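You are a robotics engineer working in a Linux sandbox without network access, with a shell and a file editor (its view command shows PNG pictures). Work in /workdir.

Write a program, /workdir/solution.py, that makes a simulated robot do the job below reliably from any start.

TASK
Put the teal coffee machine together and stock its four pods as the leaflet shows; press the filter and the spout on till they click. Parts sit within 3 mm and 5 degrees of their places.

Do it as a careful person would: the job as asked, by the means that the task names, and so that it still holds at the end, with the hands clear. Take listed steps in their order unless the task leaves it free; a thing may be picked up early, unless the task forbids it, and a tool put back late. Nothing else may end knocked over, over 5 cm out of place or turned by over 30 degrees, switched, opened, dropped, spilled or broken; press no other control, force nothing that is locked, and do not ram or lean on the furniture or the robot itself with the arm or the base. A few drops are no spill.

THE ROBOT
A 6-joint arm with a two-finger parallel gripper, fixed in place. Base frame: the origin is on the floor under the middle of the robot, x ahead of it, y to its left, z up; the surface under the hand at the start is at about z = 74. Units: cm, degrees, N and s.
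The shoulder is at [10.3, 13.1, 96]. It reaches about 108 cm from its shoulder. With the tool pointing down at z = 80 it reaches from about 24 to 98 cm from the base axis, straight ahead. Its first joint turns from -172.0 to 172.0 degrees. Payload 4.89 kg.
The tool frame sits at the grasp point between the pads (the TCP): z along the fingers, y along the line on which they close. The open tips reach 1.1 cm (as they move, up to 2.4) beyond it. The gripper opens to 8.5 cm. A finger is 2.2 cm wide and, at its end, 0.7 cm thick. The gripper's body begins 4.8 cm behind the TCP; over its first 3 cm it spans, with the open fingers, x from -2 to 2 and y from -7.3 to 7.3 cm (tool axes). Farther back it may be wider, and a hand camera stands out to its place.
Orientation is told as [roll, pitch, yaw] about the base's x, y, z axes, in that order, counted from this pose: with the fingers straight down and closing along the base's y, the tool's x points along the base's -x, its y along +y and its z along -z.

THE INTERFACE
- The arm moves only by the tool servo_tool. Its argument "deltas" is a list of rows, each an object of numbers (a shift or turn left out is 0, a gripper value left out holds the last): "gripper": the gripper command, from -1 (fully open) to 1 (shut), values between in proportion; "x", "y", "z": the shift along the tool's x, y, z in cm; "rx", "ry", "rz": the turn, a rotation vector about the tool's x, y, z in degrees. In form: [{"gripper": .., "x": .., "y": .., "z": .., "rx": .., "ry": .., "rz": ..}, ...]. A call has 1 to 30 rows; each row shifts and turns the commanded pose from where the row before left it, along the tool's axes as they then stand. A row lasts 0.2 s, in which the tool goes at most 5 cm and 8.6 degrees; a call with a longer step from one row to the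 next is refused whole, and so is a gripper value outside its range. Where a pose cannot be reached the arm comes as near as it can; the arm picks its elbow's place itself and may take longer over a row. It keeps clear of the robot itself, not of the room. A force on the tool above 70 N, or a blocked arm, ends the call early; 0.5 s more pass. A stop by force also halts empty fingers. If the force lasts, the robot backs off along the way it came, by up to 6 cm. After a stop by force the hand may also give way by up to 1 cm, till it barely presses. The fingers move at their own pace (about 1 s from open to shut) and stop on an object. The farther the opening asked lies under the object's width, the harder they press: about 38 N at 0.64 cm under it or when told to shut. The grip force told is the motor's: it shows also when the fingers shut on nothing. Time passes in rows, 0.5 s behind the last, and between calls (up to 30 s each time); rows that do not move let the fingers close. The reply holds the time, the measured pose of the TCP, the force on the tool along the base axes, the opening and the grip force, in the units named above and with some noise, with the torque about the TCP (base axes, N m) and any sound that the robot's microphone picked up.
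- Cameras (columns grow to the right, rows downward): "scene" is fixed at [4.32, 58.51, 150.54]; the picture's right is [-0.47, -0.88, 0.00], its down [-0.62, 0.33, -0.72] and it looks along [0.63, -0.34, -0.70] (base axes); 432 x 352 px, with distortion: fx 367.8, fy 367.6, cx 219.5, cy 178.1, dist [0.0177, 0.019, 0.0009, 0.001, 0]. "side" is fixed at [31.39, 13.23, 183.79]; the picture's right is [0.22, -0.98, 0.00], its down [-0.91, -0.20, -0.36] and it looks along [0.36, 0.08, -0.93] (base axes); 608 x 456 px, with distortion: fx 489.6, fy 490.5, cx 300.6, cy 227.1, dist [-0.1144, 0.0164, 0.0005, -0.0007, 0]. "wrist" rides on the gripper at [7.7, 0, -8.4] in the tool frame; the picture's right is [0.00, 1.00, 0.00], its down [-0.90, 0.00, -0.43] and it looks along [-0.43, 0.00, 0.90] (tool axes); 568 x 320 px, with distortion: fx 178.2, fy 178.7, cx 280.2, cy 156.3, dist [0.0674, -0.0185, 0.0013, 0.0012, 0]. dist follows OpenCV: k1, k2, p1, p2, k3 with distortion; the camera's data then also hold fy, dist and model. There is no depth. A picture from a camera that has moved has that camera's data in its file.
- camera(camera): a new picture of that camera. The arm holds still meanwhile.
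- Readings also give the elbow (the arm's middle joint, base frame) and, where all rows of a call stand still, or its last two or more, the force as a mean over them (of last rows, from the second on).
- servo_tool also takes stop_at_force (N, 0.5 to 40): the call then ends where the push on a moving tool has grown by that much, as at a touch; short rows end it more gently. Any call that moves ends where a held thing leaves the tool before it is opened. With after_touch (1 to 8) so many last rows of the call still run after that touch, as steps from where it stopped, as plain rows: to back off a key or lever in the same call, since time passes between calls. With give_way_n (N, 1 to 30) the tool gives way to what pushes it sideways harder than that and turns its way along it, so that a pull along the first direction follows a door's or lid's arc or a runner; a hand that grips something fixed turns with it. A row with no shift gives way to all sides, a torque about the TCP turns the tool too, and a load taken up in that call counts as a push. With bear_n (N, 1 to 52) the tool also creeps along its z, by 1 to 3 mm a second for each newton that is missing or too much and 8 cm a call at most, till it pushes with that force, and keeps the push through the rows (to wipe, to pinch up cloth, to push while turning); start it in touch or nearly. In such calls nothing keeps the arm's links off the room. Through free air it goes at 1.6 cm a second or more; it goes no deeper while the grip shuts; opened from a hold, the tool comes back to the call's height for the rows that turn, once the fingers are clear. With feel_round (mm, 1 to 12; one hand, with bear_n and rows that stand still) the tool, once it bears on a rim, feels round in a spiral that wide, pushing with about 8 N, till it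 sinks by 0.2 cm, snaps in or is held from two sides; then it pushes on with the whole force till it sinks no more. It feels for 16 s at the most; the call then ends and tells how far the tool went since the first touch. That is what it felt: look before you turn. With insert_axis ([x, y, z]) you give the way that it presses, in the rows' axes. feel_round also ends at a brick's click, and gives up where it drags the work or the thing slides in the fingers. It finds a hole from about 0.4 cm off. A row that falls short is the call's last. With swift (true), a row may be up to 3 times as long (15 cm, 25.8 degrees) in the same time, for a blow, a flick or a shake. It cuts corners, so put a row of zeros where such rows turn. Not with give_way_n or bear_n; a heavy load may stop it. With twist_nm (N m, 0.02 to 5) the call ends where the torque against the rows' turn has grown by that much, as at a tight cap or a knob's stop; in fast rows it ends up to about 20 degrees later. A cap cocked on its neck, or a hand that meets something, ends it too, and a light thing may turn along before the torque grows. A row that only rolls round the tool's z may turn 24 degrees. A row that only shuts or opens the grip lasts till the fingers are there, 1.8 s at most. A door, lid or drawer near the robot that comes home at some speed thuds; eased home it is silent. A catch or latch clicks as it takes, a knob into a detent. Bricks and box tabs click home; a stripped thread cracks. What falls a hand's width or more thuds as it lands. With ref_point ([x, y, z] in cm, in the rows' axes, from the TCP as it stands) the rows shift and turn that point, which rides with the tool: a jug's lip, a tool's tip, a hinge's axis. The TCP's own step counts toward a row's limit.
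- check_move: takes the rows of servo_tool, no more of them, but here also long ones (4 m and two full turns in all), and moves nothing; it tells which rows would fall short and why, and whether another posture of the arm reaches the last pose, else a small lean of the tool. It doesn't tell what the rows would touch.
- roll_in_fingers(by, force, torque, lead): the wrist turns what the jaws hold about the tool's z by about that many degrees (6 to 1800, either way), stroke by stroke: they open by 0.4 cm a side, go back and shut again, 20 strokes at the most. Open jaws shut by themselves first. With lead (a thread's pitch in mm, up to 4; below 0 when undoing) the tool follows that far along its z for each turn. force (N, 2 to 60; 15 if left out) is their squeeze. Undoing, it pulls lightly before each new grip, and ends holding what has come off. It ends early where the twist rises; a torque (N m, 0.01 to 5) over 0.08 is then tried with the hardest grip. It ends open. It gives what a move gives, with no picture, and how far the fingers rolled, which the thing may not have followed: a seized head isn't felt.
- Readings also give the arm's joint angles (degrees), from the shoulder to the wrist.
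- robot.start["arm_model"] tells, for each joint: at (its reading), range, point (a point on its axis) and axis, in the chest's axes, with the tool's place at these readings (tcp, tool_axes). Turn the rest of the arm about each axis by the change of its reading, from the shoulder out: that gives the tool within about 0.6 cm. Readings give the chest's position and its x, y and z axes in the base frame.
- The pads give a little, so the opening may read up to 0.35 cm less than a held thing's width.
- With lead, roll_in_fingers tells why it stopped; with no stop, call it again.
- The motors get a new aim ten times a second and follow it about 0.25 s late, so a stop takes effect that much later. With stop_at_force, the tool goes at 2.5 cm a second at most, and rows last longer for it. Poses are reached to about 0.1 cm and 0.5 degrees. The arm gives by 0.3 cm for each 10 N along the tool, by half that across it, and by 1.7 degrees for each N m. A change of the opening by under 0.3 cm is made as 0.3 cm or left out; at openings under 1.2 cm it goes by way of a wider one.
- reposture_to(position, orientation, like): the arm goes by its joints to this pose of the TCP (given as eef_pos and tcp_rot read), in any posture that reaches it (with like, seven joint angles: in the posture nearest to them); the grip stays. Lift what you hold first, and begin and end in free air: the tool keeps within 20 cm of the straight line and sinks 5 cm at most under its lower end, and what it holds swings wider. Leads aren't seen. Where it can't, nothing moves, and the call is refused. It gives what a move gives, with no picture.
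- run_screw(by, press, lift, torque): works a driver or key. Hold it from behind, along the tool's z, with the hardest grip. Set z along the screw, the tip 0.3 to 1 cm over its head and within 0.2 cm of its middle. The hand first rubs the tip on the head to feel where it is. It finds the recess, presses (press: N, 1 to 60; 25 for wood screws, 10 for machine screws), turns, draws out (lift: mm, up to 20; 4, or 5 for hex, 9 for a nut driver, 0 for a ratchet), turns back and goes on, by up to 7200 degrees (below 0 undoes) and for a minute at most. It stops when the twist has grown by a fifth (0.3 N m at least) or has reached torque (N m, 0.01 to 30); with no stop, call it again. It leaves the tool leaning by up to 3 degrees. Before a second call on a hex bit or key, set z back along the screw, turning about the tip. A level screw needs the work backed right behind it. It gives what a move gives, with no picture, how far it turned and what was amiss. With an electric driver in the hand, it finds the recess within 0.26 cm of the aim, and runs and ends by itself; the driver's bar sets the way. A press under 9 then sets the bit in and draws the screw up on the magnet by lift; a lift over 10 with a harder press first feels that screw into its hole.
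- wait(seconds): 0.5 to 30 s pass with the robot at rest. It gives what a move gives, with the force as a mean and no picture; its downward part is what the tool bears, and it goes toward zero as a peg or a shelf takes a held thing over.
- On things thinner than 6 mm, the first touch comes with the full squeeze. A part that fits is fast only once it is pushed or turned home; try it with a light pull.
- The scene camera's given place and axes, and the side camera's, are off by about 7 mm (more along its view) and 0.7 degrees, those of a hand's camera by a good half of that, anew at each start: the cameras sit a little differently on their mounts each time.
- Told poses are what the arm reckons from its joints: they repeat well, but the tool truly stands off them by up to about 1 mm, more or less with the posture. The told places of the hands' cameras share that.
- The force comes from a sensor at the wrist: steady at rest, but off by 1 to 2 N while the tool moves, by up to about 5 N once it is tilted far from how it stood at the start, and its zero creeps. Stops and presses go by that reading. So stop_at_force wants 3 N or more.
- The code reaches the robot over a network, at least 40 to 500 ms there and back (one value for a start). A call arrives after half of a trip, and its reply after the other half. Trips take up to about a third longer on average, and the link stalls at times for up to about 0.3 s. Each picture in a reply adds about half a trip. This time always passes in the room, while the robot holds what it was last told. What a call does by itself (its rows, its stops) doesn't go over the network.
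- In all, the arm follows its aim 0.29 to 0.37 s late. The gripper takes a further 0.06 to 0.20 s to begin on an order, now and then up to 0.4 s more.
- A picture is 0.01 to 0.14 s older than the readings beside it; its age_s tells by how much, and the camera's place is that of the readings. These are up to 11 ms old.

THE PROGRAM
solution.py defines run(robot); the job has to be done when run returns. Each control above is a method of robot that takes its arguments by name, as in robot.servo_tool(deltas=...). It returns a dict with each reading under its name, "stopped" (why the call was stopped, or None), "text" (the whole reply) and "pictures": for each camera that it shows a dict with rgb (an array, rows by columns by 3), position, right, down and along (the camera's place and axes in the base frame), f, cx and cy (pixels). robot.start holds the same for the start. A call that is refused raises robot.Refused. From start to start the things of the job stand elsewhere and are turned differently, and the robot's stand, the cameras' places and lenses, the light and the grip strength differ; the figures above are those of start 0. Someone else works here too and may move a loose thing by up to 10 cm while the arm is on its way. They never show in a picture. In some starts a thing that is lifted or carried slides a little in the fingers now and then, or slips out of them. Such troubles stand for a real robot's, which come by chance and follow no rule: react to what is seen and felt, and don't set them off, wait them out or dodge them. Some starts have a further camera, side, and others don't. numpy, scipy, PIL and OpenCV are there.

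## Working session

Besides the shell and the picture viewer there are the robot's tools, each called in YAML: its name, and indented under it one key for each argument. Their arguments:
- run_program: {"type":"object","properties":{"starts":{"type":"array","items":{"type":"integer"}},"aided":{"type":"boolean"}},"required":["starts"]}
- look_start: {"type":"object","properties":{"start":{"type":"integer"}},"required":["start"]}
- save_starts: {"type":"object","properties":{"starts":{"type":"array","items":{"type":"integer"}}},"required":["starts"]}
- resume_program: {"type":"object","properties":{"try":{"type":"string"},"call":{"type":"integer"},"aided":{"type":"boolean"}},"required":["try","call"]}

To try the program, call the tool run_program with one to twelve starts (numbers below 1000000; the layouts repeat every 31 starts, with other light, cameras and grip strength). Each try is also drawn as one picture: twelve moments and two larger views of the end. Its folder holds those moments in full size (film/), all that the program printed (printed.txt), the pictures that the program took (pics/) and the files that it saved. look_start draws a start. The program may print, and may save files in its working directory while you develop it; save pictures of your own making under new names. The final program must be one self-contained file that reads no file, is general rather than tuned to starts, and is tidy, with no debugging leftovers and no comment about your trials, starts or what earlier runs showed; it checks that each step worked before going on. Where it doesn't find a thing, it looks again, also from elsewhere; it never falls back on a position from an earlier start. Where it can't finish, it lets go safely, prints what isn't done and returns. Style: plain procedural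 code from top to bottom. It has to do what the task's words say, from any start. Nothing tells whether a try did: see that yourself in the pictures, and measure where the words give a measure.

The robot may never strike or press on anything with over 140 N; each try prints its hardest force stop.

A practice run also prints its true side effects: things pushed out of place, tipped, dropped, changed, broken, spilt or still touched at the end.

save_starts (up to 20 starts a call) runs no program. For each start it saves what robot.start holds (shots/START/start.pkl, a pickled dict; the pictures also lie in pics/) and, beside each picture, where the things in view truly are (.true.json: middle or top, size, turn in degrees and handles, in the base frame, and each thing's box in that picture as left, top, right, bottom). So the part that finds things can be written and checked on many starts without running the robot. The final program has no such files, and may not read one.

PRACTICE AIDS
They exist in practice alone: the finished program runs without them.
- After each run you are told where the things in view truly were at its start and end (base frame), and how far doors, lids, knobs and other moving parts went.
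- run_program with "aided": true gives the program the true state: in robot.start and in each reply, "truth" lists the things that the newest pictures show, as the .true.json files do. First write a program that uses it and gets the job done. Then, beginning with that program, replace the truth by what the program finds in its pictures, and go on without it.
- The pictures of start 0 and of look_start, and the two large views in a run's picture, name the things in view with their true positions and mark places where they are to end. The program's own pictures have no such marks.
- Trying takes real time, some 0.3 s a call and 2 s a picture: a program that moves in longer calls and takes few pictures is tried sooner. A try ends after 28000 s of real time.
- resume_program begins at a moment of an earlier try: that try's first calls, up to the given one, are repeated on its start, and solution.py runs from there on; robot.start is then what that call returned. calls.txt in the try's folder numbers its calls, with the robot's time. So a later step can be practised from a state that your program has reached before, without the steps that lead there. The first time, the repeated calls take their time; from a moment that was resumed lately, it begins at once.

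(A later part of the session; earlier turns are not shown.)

```bash
cd /workdir && ls && wc -l src/*.py && cat src/00_head.py src/10_geom.py src/20_models.py
```

```text
P30.pkl
__pycache__
ba.py
build.py
cal12.pkl
cal12b.pkl
cal12c.pkl
cal3.pkl
cal30.pkl
dev.py
devgeom.py
devlib.py
dimfit.py
e1.py
e10.py
e11.py
e12.py
e13.py
e14.py
e15.py
e16.py
e2.py
e20.py
e21.py
e22.py
e23.py
e24.py
e25.py
e26.py
e27.py
e28.py
e29.py
e29b.py
e3.py
e30.py
e30b.py
e31.py
e32.py
e32b.py
e4.py
e5.py
e6.py
e7.py
e8.py
e9.py
ed.py
f1.py
f2.py
f3.py
f4.py
f5.py
g1.py
g2.py
g3.py
g4.py
g5.py
g6.py
g7.py
given.pkl
hooks.py
kin.py
leaf.py
leaflets.pkl
lg.py
mach30.pkl
mont.py
ortho.py
pics
probe.py
runs
shapefit.py
shots
solution.py
spout30.pkl
src
src_v1
src_v2
start0
stats.py
summ.py
t_look.py
tour3.pkl
tour30.pkl
tourplan.py
util.py
v
vv.py
vw.py
   27 src/00_head.py
  172 src/10_geom.py
  147 src/20_models.py
  277 src/30_arm.py
  108 src/40_camera.py
  233 src/50_vision.py
  220 src/55_find.py
  200 src/60_plan.py
  342 src/70_act.py
 1726 total
"""Assemble the teal coffee machine and stock its pods, as its leaflet shows.

Every part has a small geometric model.  The hand camera finds the parts by
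matching those models' outlines and colours, a planner picks a grasp that the
arm can use both where the part lies and where it belongs (setting the part
down in between where no single grasp will do), and each part is seated by
feel and then checked in a new picture.  Units: cm, degrees, N.
"""
import re
from contextlib import suppress
from functools import lru_cache
from types import SimpleNamespace

import cv2
import numpy as np
from scipy.ndimage import gaussian_filter1d, maximum_filter1d, minimum_filter1d
from scipy.spatial import ConvexHull
from scipy.spatial.transform import Rotation


class Trouble(Exception):
    """A step did not work out as planned."""


class OutOfReach(Trouble):
    """The camera can't be brought to see a point."""


# ---------------------------------------------------------------- geometry

X, Y, Z = np.eye(3)


def length(v):
    return np.sqrt(np.einsum('...i,...i', v, v))


def unit(v):
    v = np.asarray(v, float)
    return v / (length(v)[..., None] + 1e-12)


def turn(axis, degrees):
    return Rotation.from_rotvec(np.radians(degrees)[..., None] * np.asarray(axis)).as_matrix()


def pose(position=(0, 0, 0), rotation=np.eye(3)):
    """4 x 4 transform(s) from position(s) and rotation matrices."""
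    position, rotation = np.asarray(position, float), np.asarray(rotation, float)
    out = np.zeros(np.broadcast_shapes(position.shape[:-1], rotation.shape[:-2]) + (4, 4))
    out[..., :3, :3], out[..., :3, 3], out[..., 3, 3] = rotation, position, 1
    return out


def spins(count):
    """Equally spaced turns about z."""
    return pose(rotation=turn(Z, np.arange(count) * 360 / count))


def inverse(T):
    back = np.swapaxes(T[..., :3, :3], -1, -2)
    return pose(-(back @ T[..., :3, 3:])[..., 0], back)


def apply(T, points):
    origin = T[:3, 3] if T.ndim == 2 else T[..., None, :3, 3]
    return np.asarray(points, float) @ np.swapaxes(T[..., :3, :3], -1, -2) + origin


def shifted(T, by):
    return pose(T[..., :3, 3] + by, T[..., :3, :3])


def nudged(T, step, pivot=(0, 0, 0)):
    """T shifted by step[:3] and turned by step[3:] about its own point pivot."""
    spin = Rotation.from_rotvec(np.radians(step[3:6])).as_matrix()
    centre = apply(T, pivot)
    return pose(centre + step[:3] + spin @ (T[:3, 3] - centre), spin @ T[:3, :3])


def step_between(A, B):
    """Shift and rotation vector that take A to B, along A's own axes."""
    D = inverse(A) @ B
    return np.r_[D[:3, 3], Rotation.from_matrix(D[:3, :3]).as_rotvec(degrees=True)]


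def straight(A, B, count):
    """Poses on the straight way from A to B, both included."""
    step, share = step_between(A, B), np.linspace(0, 1, count + 1)[:, None]
    return A @ pose(share * step[:3], Rotation.from_rotvec(share * step[3:], True).as_matrix())


def angle_between(A, B):
    trace = (A[..., :3, :3] * B[..., :3, :3]).sum((-1, -2))
    return np.degrees(np.arccos(np.clip((trace - 1) / 2, -1, 1)))


def tilt_of(T):
    return np.degrees(np.arccos(np.clip(T[..., 2, 2], -1, 1)))


def swing(a, b):
    """The smallest rotation that takes direction a to direction b."""
    axis = np.cross(a, b) if abs(a @ b) < 0.999999 else np.cross(a, [0.0, 0.8, 0.6])
    return turn(unit(axis), np.degrees(np.arccos(np.clip(a @ b, -1, 1))))


def outline(hx, hy, r, z, at=(0, 0)):
    """Corners of a rounded rectangle with half sides hx, hy (a circle if both equal r)."""
    r = max(min(r, hx, hy), 0.02)
    steps = 8 if hx == hy else 3
    points = []
    for quarter, (sx, sy) in enumerate([(1, 1), (-1, 1), (-1, -1), (1, -1)]):
        a = (quarter + np.arange(steps + (hx != hy)) / steps) * np.pi / 2
        points.append(np.c_[at[0] + sx * (hx - r) + r * np.cos(a),
                            at[1] + sy * (hy - r) + r * np.sin(a), np.full(len(a), z)])
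    return np.concatenate(points)


def ring(r, z, at=(0, 0)):
    return outline(r, r, r, z, at)


def block(hx, hy, r, z0, z1, colour=None, at=(0, 0), bevel=0.0, foot=0.0, taper=0.0, wall=0.0, mouth=1):
    """An upright rounded block, bevelled at top and foot.

    With a wall it is hollow, and open at the top (mouth 1) or below (mouth -1)."""
    levels = sorted({(foot, z0), (0.0, z0 + foot), (taper, z1 - bevel), (taper + bevel, z1)})
    corners = np.concatenate([outline(hx - d, hy - d, r - d, z, at) for d, z in levels])
    hull = ConvexHull(corners)
    half = np.array([hx - taper / 2, hy - taper / 2, (z1 - z0) / 2])
    return SimpleNamespace(hull=hull, planes=np.unique(hull.equations.round(5), axis=0),
                           centre=np.array([*at, (z0 + z1) / 2]), half=half,
                           rounding=min(r, *half[:2]), wall=wall, mouth=mouth, colour=colour,
                           radius=length(half) + taper)


def post(r, z0, z1, colour=None, **shape):
    return block(r, r, r, z0, z1, colour, **shape)


def distance_to(solid, points):
    """Signed distance of points from a block."""
    offset = np.abs(points - solid.centre) - solid.half
    x, y, end = offset[..., 0] + solid.rounding, offset[..., 1] + solid.rounding, offset[..., 2]
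    side = np.hypot(x.clip(0), y.clip(0)) + np.minimum(np.maximum(x, y), 0) - solid.rounding
    distance = np.hypot(side.clip(0), end.clip(0)) + np.minimum(np.maximum(side, end), 0)
    if solid.wall:
        over_floor = solid.mouth * (points[..., 2] - solid.centre[2]) + solid.half[2]
        distance = np.maximum(distance, np.minimum(-side, over_floor) - solid.wall)
    return distance


def hidden_by(solid, eye, points):
    """Which points a block hides from the eye (both in the block's frame)."""
    rays = eye - points
    nearest = np.clip(((solid.centre - points) * rays).sum(1) / (rays * rays).sum(1), 0, 1)
    close = length(points + nearest[:, None] * rays - solid.centre) < solid.radius
    out = np.zeros(len(points), bool)
    if close.any():
        height = points[close] @ solid.planes[:, :3].T + solid.planes[:, 3] + 0.03
        climb = rays[close] @ solid.planes[:, :3].T + 1e-12
        enter = np.where(climb < 0, -height / climb, 0).max(1)
        leave = np.where(climb > 0, -height / climb, 1)
        by_mouth = (solid.wall > 0) & (solid.mouth * solid.planes[leave.argmin(1), 2] > 0.9)
        out[close] = (enter < leave.min(1)) & ~(by_mouth & (height.max(1) < 0))
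    return out


def edge_samples(blocks, lines, spacing):
    """Points along all edges, with their direction, two face normals and share of length."""
    edges = []
    for hull in [solid.hull for solid in blocks]:
        normals = hull.equations[:, :3]
        edges += [(*hull.points[np.delete(face, k)], normals[i], normals[j])
                  for i, face in enumerate(hull.simplices) for k, j in enumerate(hull.neighbors[i])
                  if i < j and normals[i] @ normals[j] < 0.9999]
    for line in lines:
        edges += [(a, b, Z, -Z) for a, b in zip(line, np.roll(line, -1, 0))]
    rows = []
    for a, b, first, second in edges:
        count = int(np.ceil(length(b - a) / spacing - 0.01))
        rows += [np.r_[a + (b - a) * (k + 0.5) / count, unit(b - a), first, second,
                       length(b - a) / count] for k in range(count)]
    rows = np.array(rows)
    return SimpleNamespace(at=rows[:, :3], along=rows[:, 3:6], first=rows[:, 6:9],
                           second=rows[:, 9:12], length=rows[:, 12])


def skin_samples(blocks, count):
    """Points spread evenly over the blocks' faces, with their normal and colour."""
    random = np.random.default_rng(0)
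    faces = np.concatenate([b.hull.points[b.hull.simplices] for b in blocks])
    normals = np.concatenate([b.hull.equations[:, :3] for b in blocks])
    colours = np.concatenate([[b.colour or ''] * len(b.hull.simplices) for b in blocks])
    area = np.cumsum(length(np.cross(faces[:, 1] - faces[:, 0], faces[:, 2] - faces[:, 0])))
    chosen = np.searchsorted(area, (np.arange(count) + 0.5) * area[-1] / count)
    at = (random.dirichlet([1, 1, 1], count)[:, :, None] * faces[chosen]).sum(1)
    return SimpleNamespace(at=at, normal=normals[chosen], colour=colours[chosen])

# ---------------------------------------------------------------- the things

TABLE = 74.0        # height of the table top
TRAY = 0.4          # height of a tray's floor over it
PLATE = 2.2         # height of the machine's base plate
STAND = 1.6         # height of the block that the spout may rest on
ROUND = 24          # turns that stand for a round part's symmetry


def model(blocks, lines=(), turns=2, grips=(0,), pinches=(), spacing=0.35):
    """A thing made of blocks.  Its origin is under its middle and its long side runs along y.

    grips: the blocks to close the fingers round, best first.  pinches: further pieces to
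    take it by where it has fallen over, each with the direction in which the fingers close."""
    lines = list(lines) + [outline(*(b.half[:2] - b.wall), b.rounding - b.wall,
                                   b.centre[2] + b.mouth * (b.half[2] + 0.01), b.centre)
                           for b in blocks if b.wall]
    corners = np.concatenate([b.hull.points for b in blocks])
    centre = (corners.min(0) + corners.max(0)) / 2
    holds = [(blocks[k] if isinstance(k, int) else k, across, 2 * rank)
             for rank, k in enumerate(grips) for across in (X, Y)[:1 if turns == ROUND else 2]]
    return SimpleNamespace(
        blocks=blocks, turns=turns, corners=corners, holds=holds + [(*pinch, 6) for pinch in pinches],
        centre=centre, radius=length(corners - centre).max(),
        balance=np.average([b.centre for b in blocks], 0, [b.half.prod() for b in blocks]),
        edges=edge_samples(blocks, lines, spacing), skin=skin_samples(blocks, 400))


def vessel(body, *others, **details):
    """An open box, which can also be pinched by a wall."""
    (hx, hy, hz), z, half = body.half, body.centre[2], body.wall / 2
    walls = [(block(half, hy - 0.8, 0, z - hz, z + hz, at=(hx - half, 0)), X),
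             (block(hx - 0.8, half, 0, z - hz, z + hz, at=(0, hy - half)), Y)]
    return model([body, *others], pinches=walls, **details)


def handle(z, colour):
    return block(0.69, 1.99, 0.35, z, z + 1.4, colour, bevel=0.2)


def rim(at, hx, hy, r=0.45):
    return block(hx + 0.35, hy + 0.35, r + 0.35, PLATE, PLATE + 0.5, at=at, wall=0.22)


def lid(hx, hy, colour):
    return model([block(hx, hy, 0.45, 0.6, 0.9, colour), handle(0.9, colour),
                  block(hx - 0.28, hy - 0.28, 0.25, 0, 0.6, foot=0.2)],
                 grips=[1, 0], pinches=[(block(hx - 0.5, hy - 0.5, 0.2, 0, 0.9), Z)])


def pod(colour):
    return model([post(1.42, 0.03, 2.78, colour, taper=0.3, bevel=0.42), post(1.85, 0, 0.03, colour)],
                 turns=ROUND, pinches=[(post(1.85, -0.45, 0.6), X)])


POD_RINGS = {'red': (-6.9, -8.5), 'green': (-11.9, -8.5),
             'purple': (-6.9, -3.5), 'gold': (-11.9, -3.5)}
JUG, BOX, DRIP, TANK, TOWER, PEG = (0.5, -6.2), (-10.2, 6.2), (10, -6.8), (-0.5, 6), (10, 6), (10, -1.2)

MODELS = {
    'machine': model(
        [block(14.58, 11.78, 1.4, 0.42, PLATE, 'black', bevel=0.18), block(9, 7, 1, 0, 0.42),
         block(3.98, 5.19, 0.82, PLATE, 16.2, 'teal', TOWER),
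         block(3.68, 4.88, 0.5, 16.2, 17.0, None, TOWER, bevel=0.18),
         block(2.2, 1.65, 0.3, 11.2, 13.2, 'teal', (10, -0.84)),
         block(0.68, 0.48, 0.1, 13.2, 14.7, None, PEG, bevel=0.25),
         rim(JUG, 2.9, 2.9, 2.9), rim(BOX, 2.8, 4.0), rim(DRIP, 2.9, 3.8), rim(TANK, 2.9, 4.7)],
        [ring(r, z, at) for at in POD_RINGS.values() for r, z in ((2.3, 2.68), (1.94, 2.57))],
        turns=1, spacing=0.5),
    'leaflet': model([block(21, 14.85, 0.1, -0.2, 0, 'white')],
                     [outline(4.2, 3.35, 0.4, 0, (12, -10.35)), outline(3.9, 3.15, 0, 0, (-16.1, -10.55))],
                     turns=1, spacing=1.0),
    'jug': model([post(2.9, 0, 7.42, 'steel', wall=0.25, foot=0.13)], turns=ROUND),
    'pod box': vessel(block(2.8, 4.0, 0.55, 0, 8, 'slate', wall=0.3)),
    'drip tray': vessel(block(2.9, 3.8, 0.53, 0, 2.2, 'grey', wall=0.3, foot=0.23),
                        lines=[outline(2.62, 3.52, 0.2, 0.42)]),
    'whisk': model([post(1.86, 0, 0.8, 'steel', bevel=0.07), post(0.76, 0.8, 1.7, 'white'),
                    post(0.65, 1.7, 6.2, 'white', bevel=0.2)], turns=ROUND, grips=[2]),
    'float': model([post(0.8, 0, 2.8, 'red', bevel=0.2)], turns=ROUND),
    'round lid': model([post(2.9, 0.7, 0.86, 'black'), post(0.89, 0.86, 2.4, 'black', bevel=0.2),
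                        post(2.55, 0, 0.7, foot=0.2)],
                       turns=ROUND, grips=[1], pinches=[(post(2.35, 0, 0.9), Z), (post(2.9, 0.2, 1.3), X)]),
    'box lid': lid(2.8, 4.0, 'grey'),
    'cup grid': model(
        [block(0.23, 3.8, 0.1, 0.6, 1.7, 'steel', (x, 0)) for x in (-2.65, 2.65)]
        + [block(2.5, 0.2, 0.02, 0.8, 0.9, 'steel', (0, side * y))
           for side in (-1, 1) for y in (1.2, 2.0, 2.8, 3.6)]
        + [block(0.15, 3.5, 0.1, 0, 0.6, None, (x, 0)) for x in (-2.45, 2.45)],
        grips=[block(2.88, 3.8, 0.1, 0.6, 1.7)]),
    'tank': vessel(block(2.9, 4.7, 0.55, 0, 14, 'clear', wall=0.08, foot=0.1)),
    'socket': model([post(1.8, 0.2, 1.6, 'clear', wall=0.15)]),    # it shows on the tank's floor
    'filter': model([post(1.6, 0, 7, 'white', bevel=0.2, foot=0.3),
                     post(0.7, 7, 12.7, 'blue', bevel=0.2)],
                    [ring(1.62, z) for z in (5.2, 6.1)], turns=ROUND, grips=[1, 0]),
    'tank lid': lid(2.9, 4.7, 'black'),
    'brew unit': model([block(2.53, 3.74, 0.3, 0, 5.05, 'black', bevel=0.25),
                        block(0.7, 2.0, 0.4, 5.05, 6.6, 'orange', bevel=0.2)],
                       [ring(0.57, 5.3, (x, y)) for x in (-1.6, 1.6) for y in (-2.5, 2.5)],
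                       grips=[1, 0]),
    'hood': vessel(block(4.0, 5.2, 0.8, 0, 3.7, 'teal', bevel=0.2, wall=0.22, mouth=-1),
                   handle(3.7, 'steel'), grips=[1]),
    'spout': model([block(1.8, 3.8, 0.55, 1.6, 2.8, 'teal', bevel=0.3),
                    block(1.4, 3.57, 0.2, 0, 1.6, None, (0, 0.12)),
                    post(0.47, -1.1, 0, 'black', at=(0, -2.5), foot=0.15)], turns=1, grips=[0, 1]),
    **{colour + ' pod': pod(colour) for colour in POD_RINGS},
}
DARK, LIGHT = -1, 1
MARKS = {   # what tells a part's ends apart: place, outward normal, step to either side, shade
    'float': [((0, 0, 0), -Z, 0.6 * aside, DARK) for aside in (X, Y)],
    'spout': [((1.4 * s, 1.3, z), s * X, 0.4 * Y, DARK) for s in (-1, 1) for z in (0.3, 0.7, 1.1)]
    + [((0.47 * s, -2.5, -0.5), s * X, 0.9 * Y, DARK) for s in (-1, 1)]
    + [((0, -2.97, -0.5), -Y, 0.9 * X, DARK), ((0, -2.5, -1.1), -Z, 0.9 * X, DARK),
       ((0, 2.5, 0), -Z, 1.1 * X, DARK)],
    **{name: [(b.centre + (b.half - 0.1) * aside + b.mouth * b.half * Z, b.mouth * Z, 0.45 * aside, LIGHT)
              for b in MODELS[name].blocks[:1] for aside in (X, -X, Y, -Y)]
       for name in ('jug', 'pod box', 'drip tray', 'hood')}}
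SPOUT_HOLE = np.array([0, 2.5, 0])
TOPPLY = ('float', 'spout')                          # these may lie any way up
LEAFLET_LEAN = pose((0, 7.43, 13.06), turn(X, 60))   # the sheet, from the middle of its foot
ROOM = [block(200, 20, 1, 0, 200, at=(0, 36)),       # the wall and its shelf, from there too
        block(200, 30, 1, 69, 100, at=(0, 12))]
TABLE_TOP = (-31, 88), (-58, 18)                     # and the table's edges


def seat(at, z, on, depth, click=False):
    """A part's place on the machine, what carries it there, and how deep it goes in."""
    return SimpleNamespace(place=pose((*at, z)), on=on, depth=depth, click=click)


STEPS = {   # in the leaflet's order
    'drip tray': seat(DRIP, PLATE, 'machine', 0.6),
    'jug': seat(JUG, PLATE, 'machine', 0.6),
    'pod box': seat(BOX, PLATE, 'machine', 0.6),
    'float': seat(DRIP, PLATE + 0.4, 'drip tray', 1.8),
    'whisk': seat(JUG, PLATE + 0.4, 'jug', 7.1),
    'cup grid': seat(DRIP, PLATE + 1.6, 'drip tray', 1.5),
    'round lid': seat(JUG, PLATE + 6.9, 'jug', 0.6),
    'box lid': seat(BOX, PLATE + 7.4, 'pod box', 0.6),
    'tank': seat(TANK, PLATE, 'machine', 0.6),
    'filter': seat(TANK, PLATE + 0.4, 'tank', 13.6, click=True),
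    'tank lid': seat(TANK, PLATE + 13.4, 'tank', 0.6),
    'brew unit': seat(TOWER, 12.5, 'machine', 4.5),
    'hood': seat(TOWER, 16.2, 'machine', 2.4),
    'spout': seat((PEG[0], PEG[1] - 2.5), 13.2, 'machine', 1.5, click=True),
    **{colour + ' pod': seat(at, PLATE, 'machine', 0.6) for colour, at in POD_RINGS.items()},
}
```

```bash
cd /workdir && cat src/30_arm.py src/40_camera.py
```

```text
# ---------------------------------------------------------------- the arm

SHOULDER = np.array([6.0, 0.0, 96.0])
UPPER, FORE, OFFSET, WRIST, HAND = 42.5, 39.2, 13.4, 10.0, 24.2
LOWEST = np.radians([-100, -45, 4, -40, 20, -164])
HIGHEST = np.radians([150, 108, 150, 250, 160, 164])
WIDEST = 8.5
DOWNWARD = np.diag([-1.0, 1.0, -1.0])


def arm_points(joints):
    """The tool's pose, the elbow, the forearm's end and the wrist's middle for joint angles."""
    q = np.moveaxis(joints, -1, 0)[..., None]
    out = X * np.cos(q[0]) + Y * np.sin(q[0])
    left = np.cross(Z, out)
    pitch = q[1] + q[2] - q[3]
    upper, fore, back, link = [out * np.sin(a) + Z * np.cos(a)
                               for a in (q[1], q[1] + q[2], pitch, pitch + np.pi / 2)]
    elbow = SHOULDER + UPPER * upper
    end = elbow + FORE * fore
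    wrist = end + OFFSET * left + WRIST * link
    z = left * np.cos(q[4]) - back * np.sin(q[4])
    x = -link * np.cos(q[5]) - np.cross(z, link) * np.sin(q[5])
    tool = pose(wrist + HAND * z, np.stack([x, np.cross(z, x), z], -1))
    return SimpleNamespace(tool=tool, elbow=elbow, end=end, wrist=wrist, left=left, link=link)


def joints_for(tools):
    """Joint angles for tool poses, and whether the arm can take them."""
    x, z = tools[..., :3, 0], tools[..., :3, 2]
    wrist = tools[..., :3, 3] - HAND * z - SHOULDER
    q0 = (np.arctan2(wrist[..., 1], wrist[..., 0])
          - np.arcsin(np.minimum(OFFSET / length(wrist[..., :2]), 1)))
    out = X * np.cos(q0)[..., None] + Y * np.sin(q0)[..., None]
    left = np.cross(Z, out)
    link = unit(np.cross(z, left))
    end = wrist - WRIST * link
    r, h = (end * out).sum(-1), end[..., 2]
    q2 = np.arccos(np.clip((r * r + h * h - UPPER ** 2 - FORE ** 2) / (2 * UPPER * FORE), -1, 1))
    q1 = np.arctan2(r, h) - np.arctan2(FORE * np.sin(q2), UPPER + FORE * np.cos(q2))
    q3 = q1 + q2 - np.arctan2(-link[..., 2], (link * out).sum(-1))
    q4 = np.arccos(np.clip((z * left).sum(-1), -1, 1))
    q5 = np.arctan2(-(x * np.cross(z, link)).sum(-1), -(x * link).sum(-1))
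    joints = np.stack([q0, q1, q2, q3, q4, q5], -1)
    meets_body = (q0 > np.radians(24)) & (q1 < np.radians(-12))
    return joints, ((joints > LOWEST) & (joints < HIGHEST)).all(-1) & ~meets_body


def tip_depth(width):
    """How far the finger tips reach beyond the TCP at an opening."""
    return np.sqrt(5.75 ** 2 - (width / 2 - 0.57) ** 2) - 3.3


def ball_row(a, b, radius, count):
    return np.c_[np.linspace(a, b, count), np.full(count, radius)]


@lru_cache(None)
def hand_balls(width):
    """Balls (x, y, z, radius) that fill the gripper and its camera at an opening."""
    tip, half = tip_depth(width), width / 2
    bend = np.interp(width, [0, WIDEST], [0.68, -0.12])
    knee_y, knee_z = 3.06 + 3.17 * np.cos(bend), -8.35 + 3.17 * np.sin(bend)
    balls = [ball_row([0, 0, -10.2], [0, 0, -26], 3.95, 8),
             ball_row([4.5, 0, -11.5], [6.5, 0, -10.5], 1.1, 2),
             ball_row([-4.3, 0, -9.3], [-4.3, 0, -11.7], 2.2, 2), [[8.3, 0, -9.7, 2.4]]]
    for s in (-1, 1):
        pad = s * (half + 0.38)
        balls += [ball_row([x, pad, tip - 0.35], [x, pad, tip - 3.6], 0.38, 6)
                  for x in (-0.75, 0, 0.75)]
        for x in (-0.7, 0.7):
            balls += [ball_row([x, s * (half + 0.9), tip - 3.2], [x, s * (half + 2.4), tip - 5], 0.7, 3),
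                      ball_row([x, s * (half + 2.5), tip - 5.9], [x, s * knee_y, knee_z], 0.75, 4)]
        balls += [ball_row([x, s * (half + 0.75), tip - 4.45], [x, s * 1.6, -7.4], 0.7, 4)
                  for x in (-1.3, 0, 1.3)]
        balls += [[[0, s * 4.4, -8.2, 1.3], [0, s * 1.3, -7.0, 2.1]]]
    return np.concatenate(balls)


def gap_to(blocks, T, centres, radii):
    """For each row of balls, its least distance from the blocks at T (exact below 6 cm)."""
    gaps = np.full(centres.shape[:2], 6.0)
    for solid in blocks:
        near = length(centres - apply(T, solid.centre)) < solid.radius + radii + 6
        if near.any():
            local = apply(inverse(T), centres[near])
            distance = distance_to(solid, local) - np.broadcast_to(radii, near.shape)[near]
            gaps[near] = np.minimum(gaps[near], distance)
    return gaps.min(1)


def bench(w):
    """The frame of table and wall, at the leaflet's foot."""
    return w.where['leaflet'] @ inverse(LEAFLET_LEAN)


def room_for(w, centres, radii, ignore=()):
    """For each row of balls, its least distance from the known things and the wall."""
    gap = gap_to(ROOM, bench(w), centres, radii) if 'leaflet' in w.where else np.full(len(centres), 6.0)
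    low, high = centres.min((0, 1)) - 6 - np.max(radii), centres.max((0, 1)) + 6 + np.max(radii)
    for name, T in w.where.items():
        thing = MODELS[name]
        middle = apply(T, thing.centre)
        if name not in ignore and length(middle - middle.clip(low, high)) < thing.radius:
            gap = np.minimum(gap, gap_to(thing.blocks, T, centres, radii))
    return gap


def clearance(w, tools, width, load=None, ignore=()):
    """The room left round arm, hand and load at each tool pose; -9 where the arm can't go."""
    joints, able = joints_for(tools)
    gaps = np.full(len(tools), -9.0)
    if not able.any():
        return gaps
    tools, arm = tools[able], arm_points(joints[able])
    balls = hand_balls(round(width, 1))
    if load is not None:
        balls = np.r_[balls, np.c_[load, np.zeros(len(load))]]
    forearm = np.linspace(arm.elbow, arm.end, 10, axis=1)[:, 3:]
    links = np.stack([arm.end + k * arm.left for k in (-2.5, 4, 7.5, 10.5)]
                     + [arm.wrist - k * arm.link for k in (3.3, 6.6, 10, 12.5)], 1)
    centres = np.concatenate([apply(tools, balls[:, :3]), forearm, links], 1)
    radii = np.r_[balls[:, 3], np.full(15, 4.6)]
    gap = (centres[..., 2] - radii).min(1) - w.floor
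    own = apply(tools, [[0, 0, 0], [0, 0, -9], [8, 0, -10]])
    gap = np.minimum(gap, length(own[:, :, None] - forearm[:, None]).min((1, 2)) - 10)
    gap = np.minimum(gap, length(own[..., :2] - SHOULDER[:2]).min(1) - 24)
    free = gap > -0.5
    if free.any():
        gap[free] = np.minimum(gap[free], room_for(w, centres[free], radii, ignore))
    gaps[able] = gap
    return gaps


def load_points(w):
    """Points on the held part, in the tool's frame."""
    if w.held is None:
        return None
    thing = MODELS[w.held.name]
    return apply(w.held.pose, np.r_[thing.corners[::3], thing.skin.at[::4]])


def note_reply(w, reply):
    """Keep the newest readings, and notice if the held part is gone."""
    w.reply = reply
    rotation = Rotation.from_euler('xyz', reply['tcp_rot'], degrees=True).as_matrix() @ DOWNWARD
    w.tool = pose(reply['eef_pos'], rotation)
    w.width = float(np.clip(reply['gripper_width'], 0, WIDEST))
    w.clicked |= bool(re.search('heard:.*(snap|click)', reply['text']))
    if w.held and ('left the tool' in reply['text'] or w.width < w.held.width / 2 - 0.3):
        name, w.held = w.held.name, None
        w.hint[name] = w.tool[:3, 3]
        raise Trouble(f'the {name} slipped out of the fingers')


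def servo(w, tools, settle=2, **options):
    """Send the tool through these poses, one per row.  False if it was stopped on the way.

    w.aim follows the commanded pose, which the arm meets only to about a millimetre."""
    tools = list(tools) + [tools[-1]] * settle
    for first in range(0, len(tools), 30):
        way = [w.aim] + tools[first:first + 30]
        rows = [dict(zip(('x', 'y', 'z', 'rx', 'ry', 'rz'), step_between(a, b).tolist()))
                for a, b in zip(way, way[1:])]
        reply = w.robot.servo_tool(deltas=rows, **options)
        w.aim = way[-1]
        if reply['stopped']:
            fine = np.concatenate([straight(a, b, 20) for a, b in zip(way, way[1:])])
            w.aim = fine[length(fine[:, :3, 3] - reply['eef_pos']).argmin()]
        note_reply(w, reply)
        if reply['stopped']:
            break
    if length(w.tool[:3, 3] - w.aim[:3, 3]) > 0.18 or angle_between(w.tool, w.aim) > 0.8:
        w.aim = w.tool
    return not reply['stopped']


def slide(w, goal, stride, **options):
    """Move in a straight line, in rows no longer than stride."""
    step = step_between(w.aim, goal)
    count = int(max(length(step[:3]) / stride, length(step[3:]) / min(4 * stride, 7))) + 1
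    return servo(w, straight(w.aim, goal, count)[1:], **options)


def set_opening(w, width):
    command = float(np.clip(1 - 2 * width / WIDEST, -1, 1))
    note_reply(w, w.robot.servo_tool(deltas=[{'gripper': command}]))


def way_up(tool, direction):
    """Poses that rise from a tool pose, drawn in where the arm would be over-stretched."""
    tools = [tool]
    while tools[-1][2, 3] < TABLE + 42 and len(tools) < 90:
        inward = unit((SHOULDER - tools[-1][:3, 3]) * [1, 1, 0])
        rise = direction if len(tools) < 16 else Z
        options = shifted(tools[-1], 0.6 * unit(rise + np.arange(0, 3, 0.25)[:, None] * inward))
        able = joints_for(options)[1]
        if not able.any():
            break
        tools.append(options[able.argmax()])
    return np.array(tools)


def joint_line(a, b):
    ends = joints_for(np.array([a, b]))[0]
    count = int(np.abs(ends[1] - ends[0]) @ [90, 80, 60, 30, 30, 14] / 0.8) + 2
    tools = arm_points(np.linspace(*ends, count)).tool
    tools[0], tools[-1] = a, b
    return tools


def lowered(w, tools):
    """The same way, with the load no higher over the things than it needs to be."""
    heights, drops = tools[:, 2, 3], np.arange(1.0, 24)
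    below = shifted(tools[:, None], -drops[:, None] * Z).reshape(-1, 4, 4)
    free = clearance(w, below, w.width, load_points(w)).reshape(len(tools), -1) > 2.5
    need = heights - np.cumprod(free, 1).sum(1)
    need[[0, -1]] = heights[[0, -1]]
    apart = length(tools[:, None, :2, 3] - tools[:, :2, 3]) + angle_between(tools[:, None], tools) / 30
    return shifted(tools, np.minimum((need - 1.5 * apart).max(1) - heights, 0)[:, None] * Z)


def plan_path(w, goal):
    """Up, across and down to the goal: tool poses and the room at each, or None."""
    def room(tools):
        return clearance(w, tools, w.width, load_points(w))

    ends = []
    for tool in (w.aim, goal):
        ways = []
        for direction in (Z, -tool[:3, 2]):
            tools = way_up(tool, direction)
            gaps = room(tools)
            free = np.argmin(np.r_[gaps >= min(gaps[0] - 0.15, 0.5), False])
            ways.append((tools[:max(free, 1)], gaps[:max(free, 1)]))
        ends.append(max(ways, key=lambda way: way[0][-1, 2, 3] + 2 * way[1][:12].clip(0, 2).mean())[0])
    up, down = ends
    for margin in (3.5, 1.2):
        for height in np.arange(min(up[0, 2, 3], down[0, 2, 3]), TABLE + 46, 3.0):
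            i, j = [min(np.searchsorted(way[:, 2, 3], height), len(way) - 1) for way in (up, down)]
            across = joint_line(up[i], down[j])
            gaps = room(across)
            from_end = 0.8 * np.minimum(np.arange(len(gaps)), np.arange(len(gaps))[::-1])
            least = max(min(gaps[0], gaps[-1]) - 0.2, 0.5)
            if (gaps >= np.minimum(margin, least + 0.1 * from_end)).all():
                tools = np.concatenate([up[:i], across, down[:j][::-1]])
                tools = lowered(w, tools) if w.held else tools
                return tools, room(tools)
    return None


def travel(w, goal, feeling=0):
    """Go to a tool pose round the things, slowly where they are near.  False if there is no way.

    For about the last feeling cm, a touch stops the arm."""
    path = plan_path(w, goal)
    if path is None:
        return False
    tools, gaps = path
    stride = np.clip(0.6 * minimum_filter1d(gaps, 7), 0.6, 3.0 if w.held else 4.0)
    steps = np.maximum(length(np.diff(tools[:, :3, 3], axis=0)),
                       angle_between(tools[1:], tools[:-1]) * stride.max() / 7.5) + 1e-6
    along = np.r_[0, np.cumsum(steps)]
    stride = np.minimum(stride, 0.7 + 0.6 * np.minimum(along, along[-1] - along))
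    clock = np.r_[0, np.cumsum(steps / stride[1:])]
    marks = np.interp(np.linspace(0, clock[-1], int(clock[-1]) + 2)[1:], clock, np.arange(len(tools)))
    rows = []
    for mark in marks[:-1]:
        k = int(mark)
        rows.append(straight(tools[k], tools[k + 1], 50)[round(50 * (mark - k))])
    rows = np.array(rows + [goal])
    swift = np.argmax(np.r_[length(rows[:, :3, 3] - goal[:3, 3]) < feeling, True])
    for part, options in ((rows[:swift], {}), (rows[swift:], {'stop_at_force': 9})):
        if len(part) and not servo(w, part, **options) and length(w.tool[:3, 3] - goal[:3, 3]) > 0.5:
            raise Trouble(f"the arm was stopped on its way ({w.reply['stopped']})")
    return True

# ---------------------------------------------------------------- the hand camera


def project(w, view, points):
    """Pixels of points in a view, and whether the view shows them clear of the hand."""
    local = apply(inverse(view.tool @ w.mount), points)
    depth = np.maximum(local[..., 2], 0.4 * length(local))
    x, y = local[..., 0] / depth, local[..., 1] / depth
    k1, k2, p1, p2, k3 = view.distortion
    rr = x * x + y * y
    stretch = 1 + rr * (k1 + rr * (k2 + rr * k3))
    u = (x * stretch + 2 * p1 * x * y + p2 * (rr + 2 * x * x)) * view.lens[0, 0] + view.lens[0, 2]
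    v = (y * stretch + 2 * p2 * x * y + p1 * (rr + 2 * y * y)) * view.lens[1, 1] + view.lens[1, 2]
    rows, columns = view.free.shape
    shown = view.free[v.round().clip(0, rows - 1).astype(int), u.round().clip(0, columns - 1).astype(int)]
    return np.stack([u, v], -1).astype(np.float32), shown & (depth == local[..., 2])


def eye_of(w, view):
    return (view.tool @ w.mount)[:3, 3]


def sample(image, pixels):
    return cv2.remap(image, pixels, None, cv2.INTER_LINEAR, borderMode=cv2.BORDER_REPLICATE)


def view_from(w, picture):
    """A picture of the hand camera, with the tool's pose and the pixels the hand leaves free."""
    rows, columns = picture['rgb'].shape[:2]
    lens = np.array([[picture['f'], 0, picture['cx']],
                     [0, picture.get('fy', picture['f']), picture['cy']], [0, 0, 1]])
    distortion = np.array(picture.get('dist', np.zeros(5)), float)
    grid = np.mgrid[0.5:rows:2, 0.5:columns:2][::-1].reshape(2, -1).T
    rays = unit(np.c_[cv2.undistortPoints(grid[:, None], lens, distortion)[:, 0], np.ones(len(grid))])
    balls = hand_balls(round(w.width, 1))
    centres = apply(inverse(w.mount), balls[:, :3])
    seen = centres[:, 2] > balls[:, 3] * 0.5
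    limits = np.sqrt((length(centres) ** 2 - (balls[:, 3] + w.mount_doubt) ** 2).clip(0))
    covered = (rays @ centres[seen].T > limits[seen]).any(1).reshape((rows + 1) // 2, -1)
    free = cv2.resize((~covered).astype(np.uint8), (columns, rows), interpolation=cv2.INTER_NEAREST)
    free = cv2.erode(free, np.ones((5, 5)), borderValue=0).astype(bool)
    image = cv2.GaussianBlur(picture['rgb'].astype(np.float32), (0, 0), 0.5)
    return SimpleNamespace(tool=w.tool, lens=lens, distortion=distortion, free=free, image=image,
                           load={w.held.name: w.tool @ w.held.pose} if w.held else {})


def look(w):
    return view_from(w, w.robot.camera(camera='wrist')['pictures']['wrist'])


def hidden(eye, points, where):
    """Which points the things at these poses hide from the eye."""
    out = np.zeros(len(points), bool)
    if not len(points):
        return out
    middle = points.mean(0)
    spread = length(points - middle).max()
    for name, T in where.items():
        thing = MODELS[name]
        centre = apply(T, thing.centre)
        share = np.clip((centre - middle) @ (eye - middle) / length(eye - middle) ** 2, 0, 1)
        if length(middle + share * (eye - middle) - centre) < thing.radius + spread:
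            back = inverse(T)
            for solid in thing.blocks:
                if solid.colour != 'clear':
                    out[~out] = hidden_by(solid, apply(back, eye), apply(back, points[~out]))
    return out


def look_at(w, point, distance, elevation, unlike=(), side=None, wrist=None, ignore=()):
    """Move the camera to where it sees a point from about that far and that high, and look.

    It keeps away from the directions of the views in unlike, near the direction side and
    near the wrist angle wrist."""
    azimuth, rise, scale, roll = [a.ravel() for a in np.meshgrid(
        np.arange(0, 360, 30), np.clip(elevation + np.array([0, -12, 12, -25, 25, -40]), 12, 89),
        [1, 1.25, 1.6], np.arange(0, 360, 30))]
    facing = turn(Z, azimuth) @ turn(Y, 90.0 + rise) @ turn(Z, roll)
    towards = facing[:, :, 2]
    eyes = point - towards * (distance * scale)[:, None]
    tools = pose(eyes, facing @ turn(X, -8.0)) @ inverse(w.mount)
    joints, able = joints_for(tools)
    cost = (np.abs(rise - elevation) / 12 + 4 * (scale - 1) + 1.5 * (1 + tools[:, 2, 2])
            + np.abs(joints - joints_for(w.aim)[0]) @ [0.5, 0.5, 0.3, 0.3, 0.3, 0.3])
    for view in unlike:
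        cost += 5 * np.exp(8 * (towards @ unit(point - eye_of(w, view)) - 1))
    if side is not None:
        cost += 8 * (1 + towards @ side)
    if wrist is not None:
        cost += 2 * np.abs(joints[:, 5] - np.radians(wrist))
    order = np.argsort(cost)
    order = order[able[order]][:600]
    others = {name: T for name, T in w.where.items() if name not in ignore}
    order = order[clearance(w, tools[order], w.width, load_points(w)) > 2.0]
    for k in sorted(order[:150], key=lambda k: hidden(eyes[k], point[None], others)[0])[:4]:
        if travel(w, tools[k]):
            return look(w)
    raise OutOfReach('no place to look from can be reached')


def look_round(w, point, distance, elevations):
    """Views of a point from different sides, as many of them as can be had."""
    views = []
    for elevation in elevations:
        with suppress(OutOfReach):
            views.append(look_at(w, point, distance, elevation, views, ignore=w.where))
    return views
```

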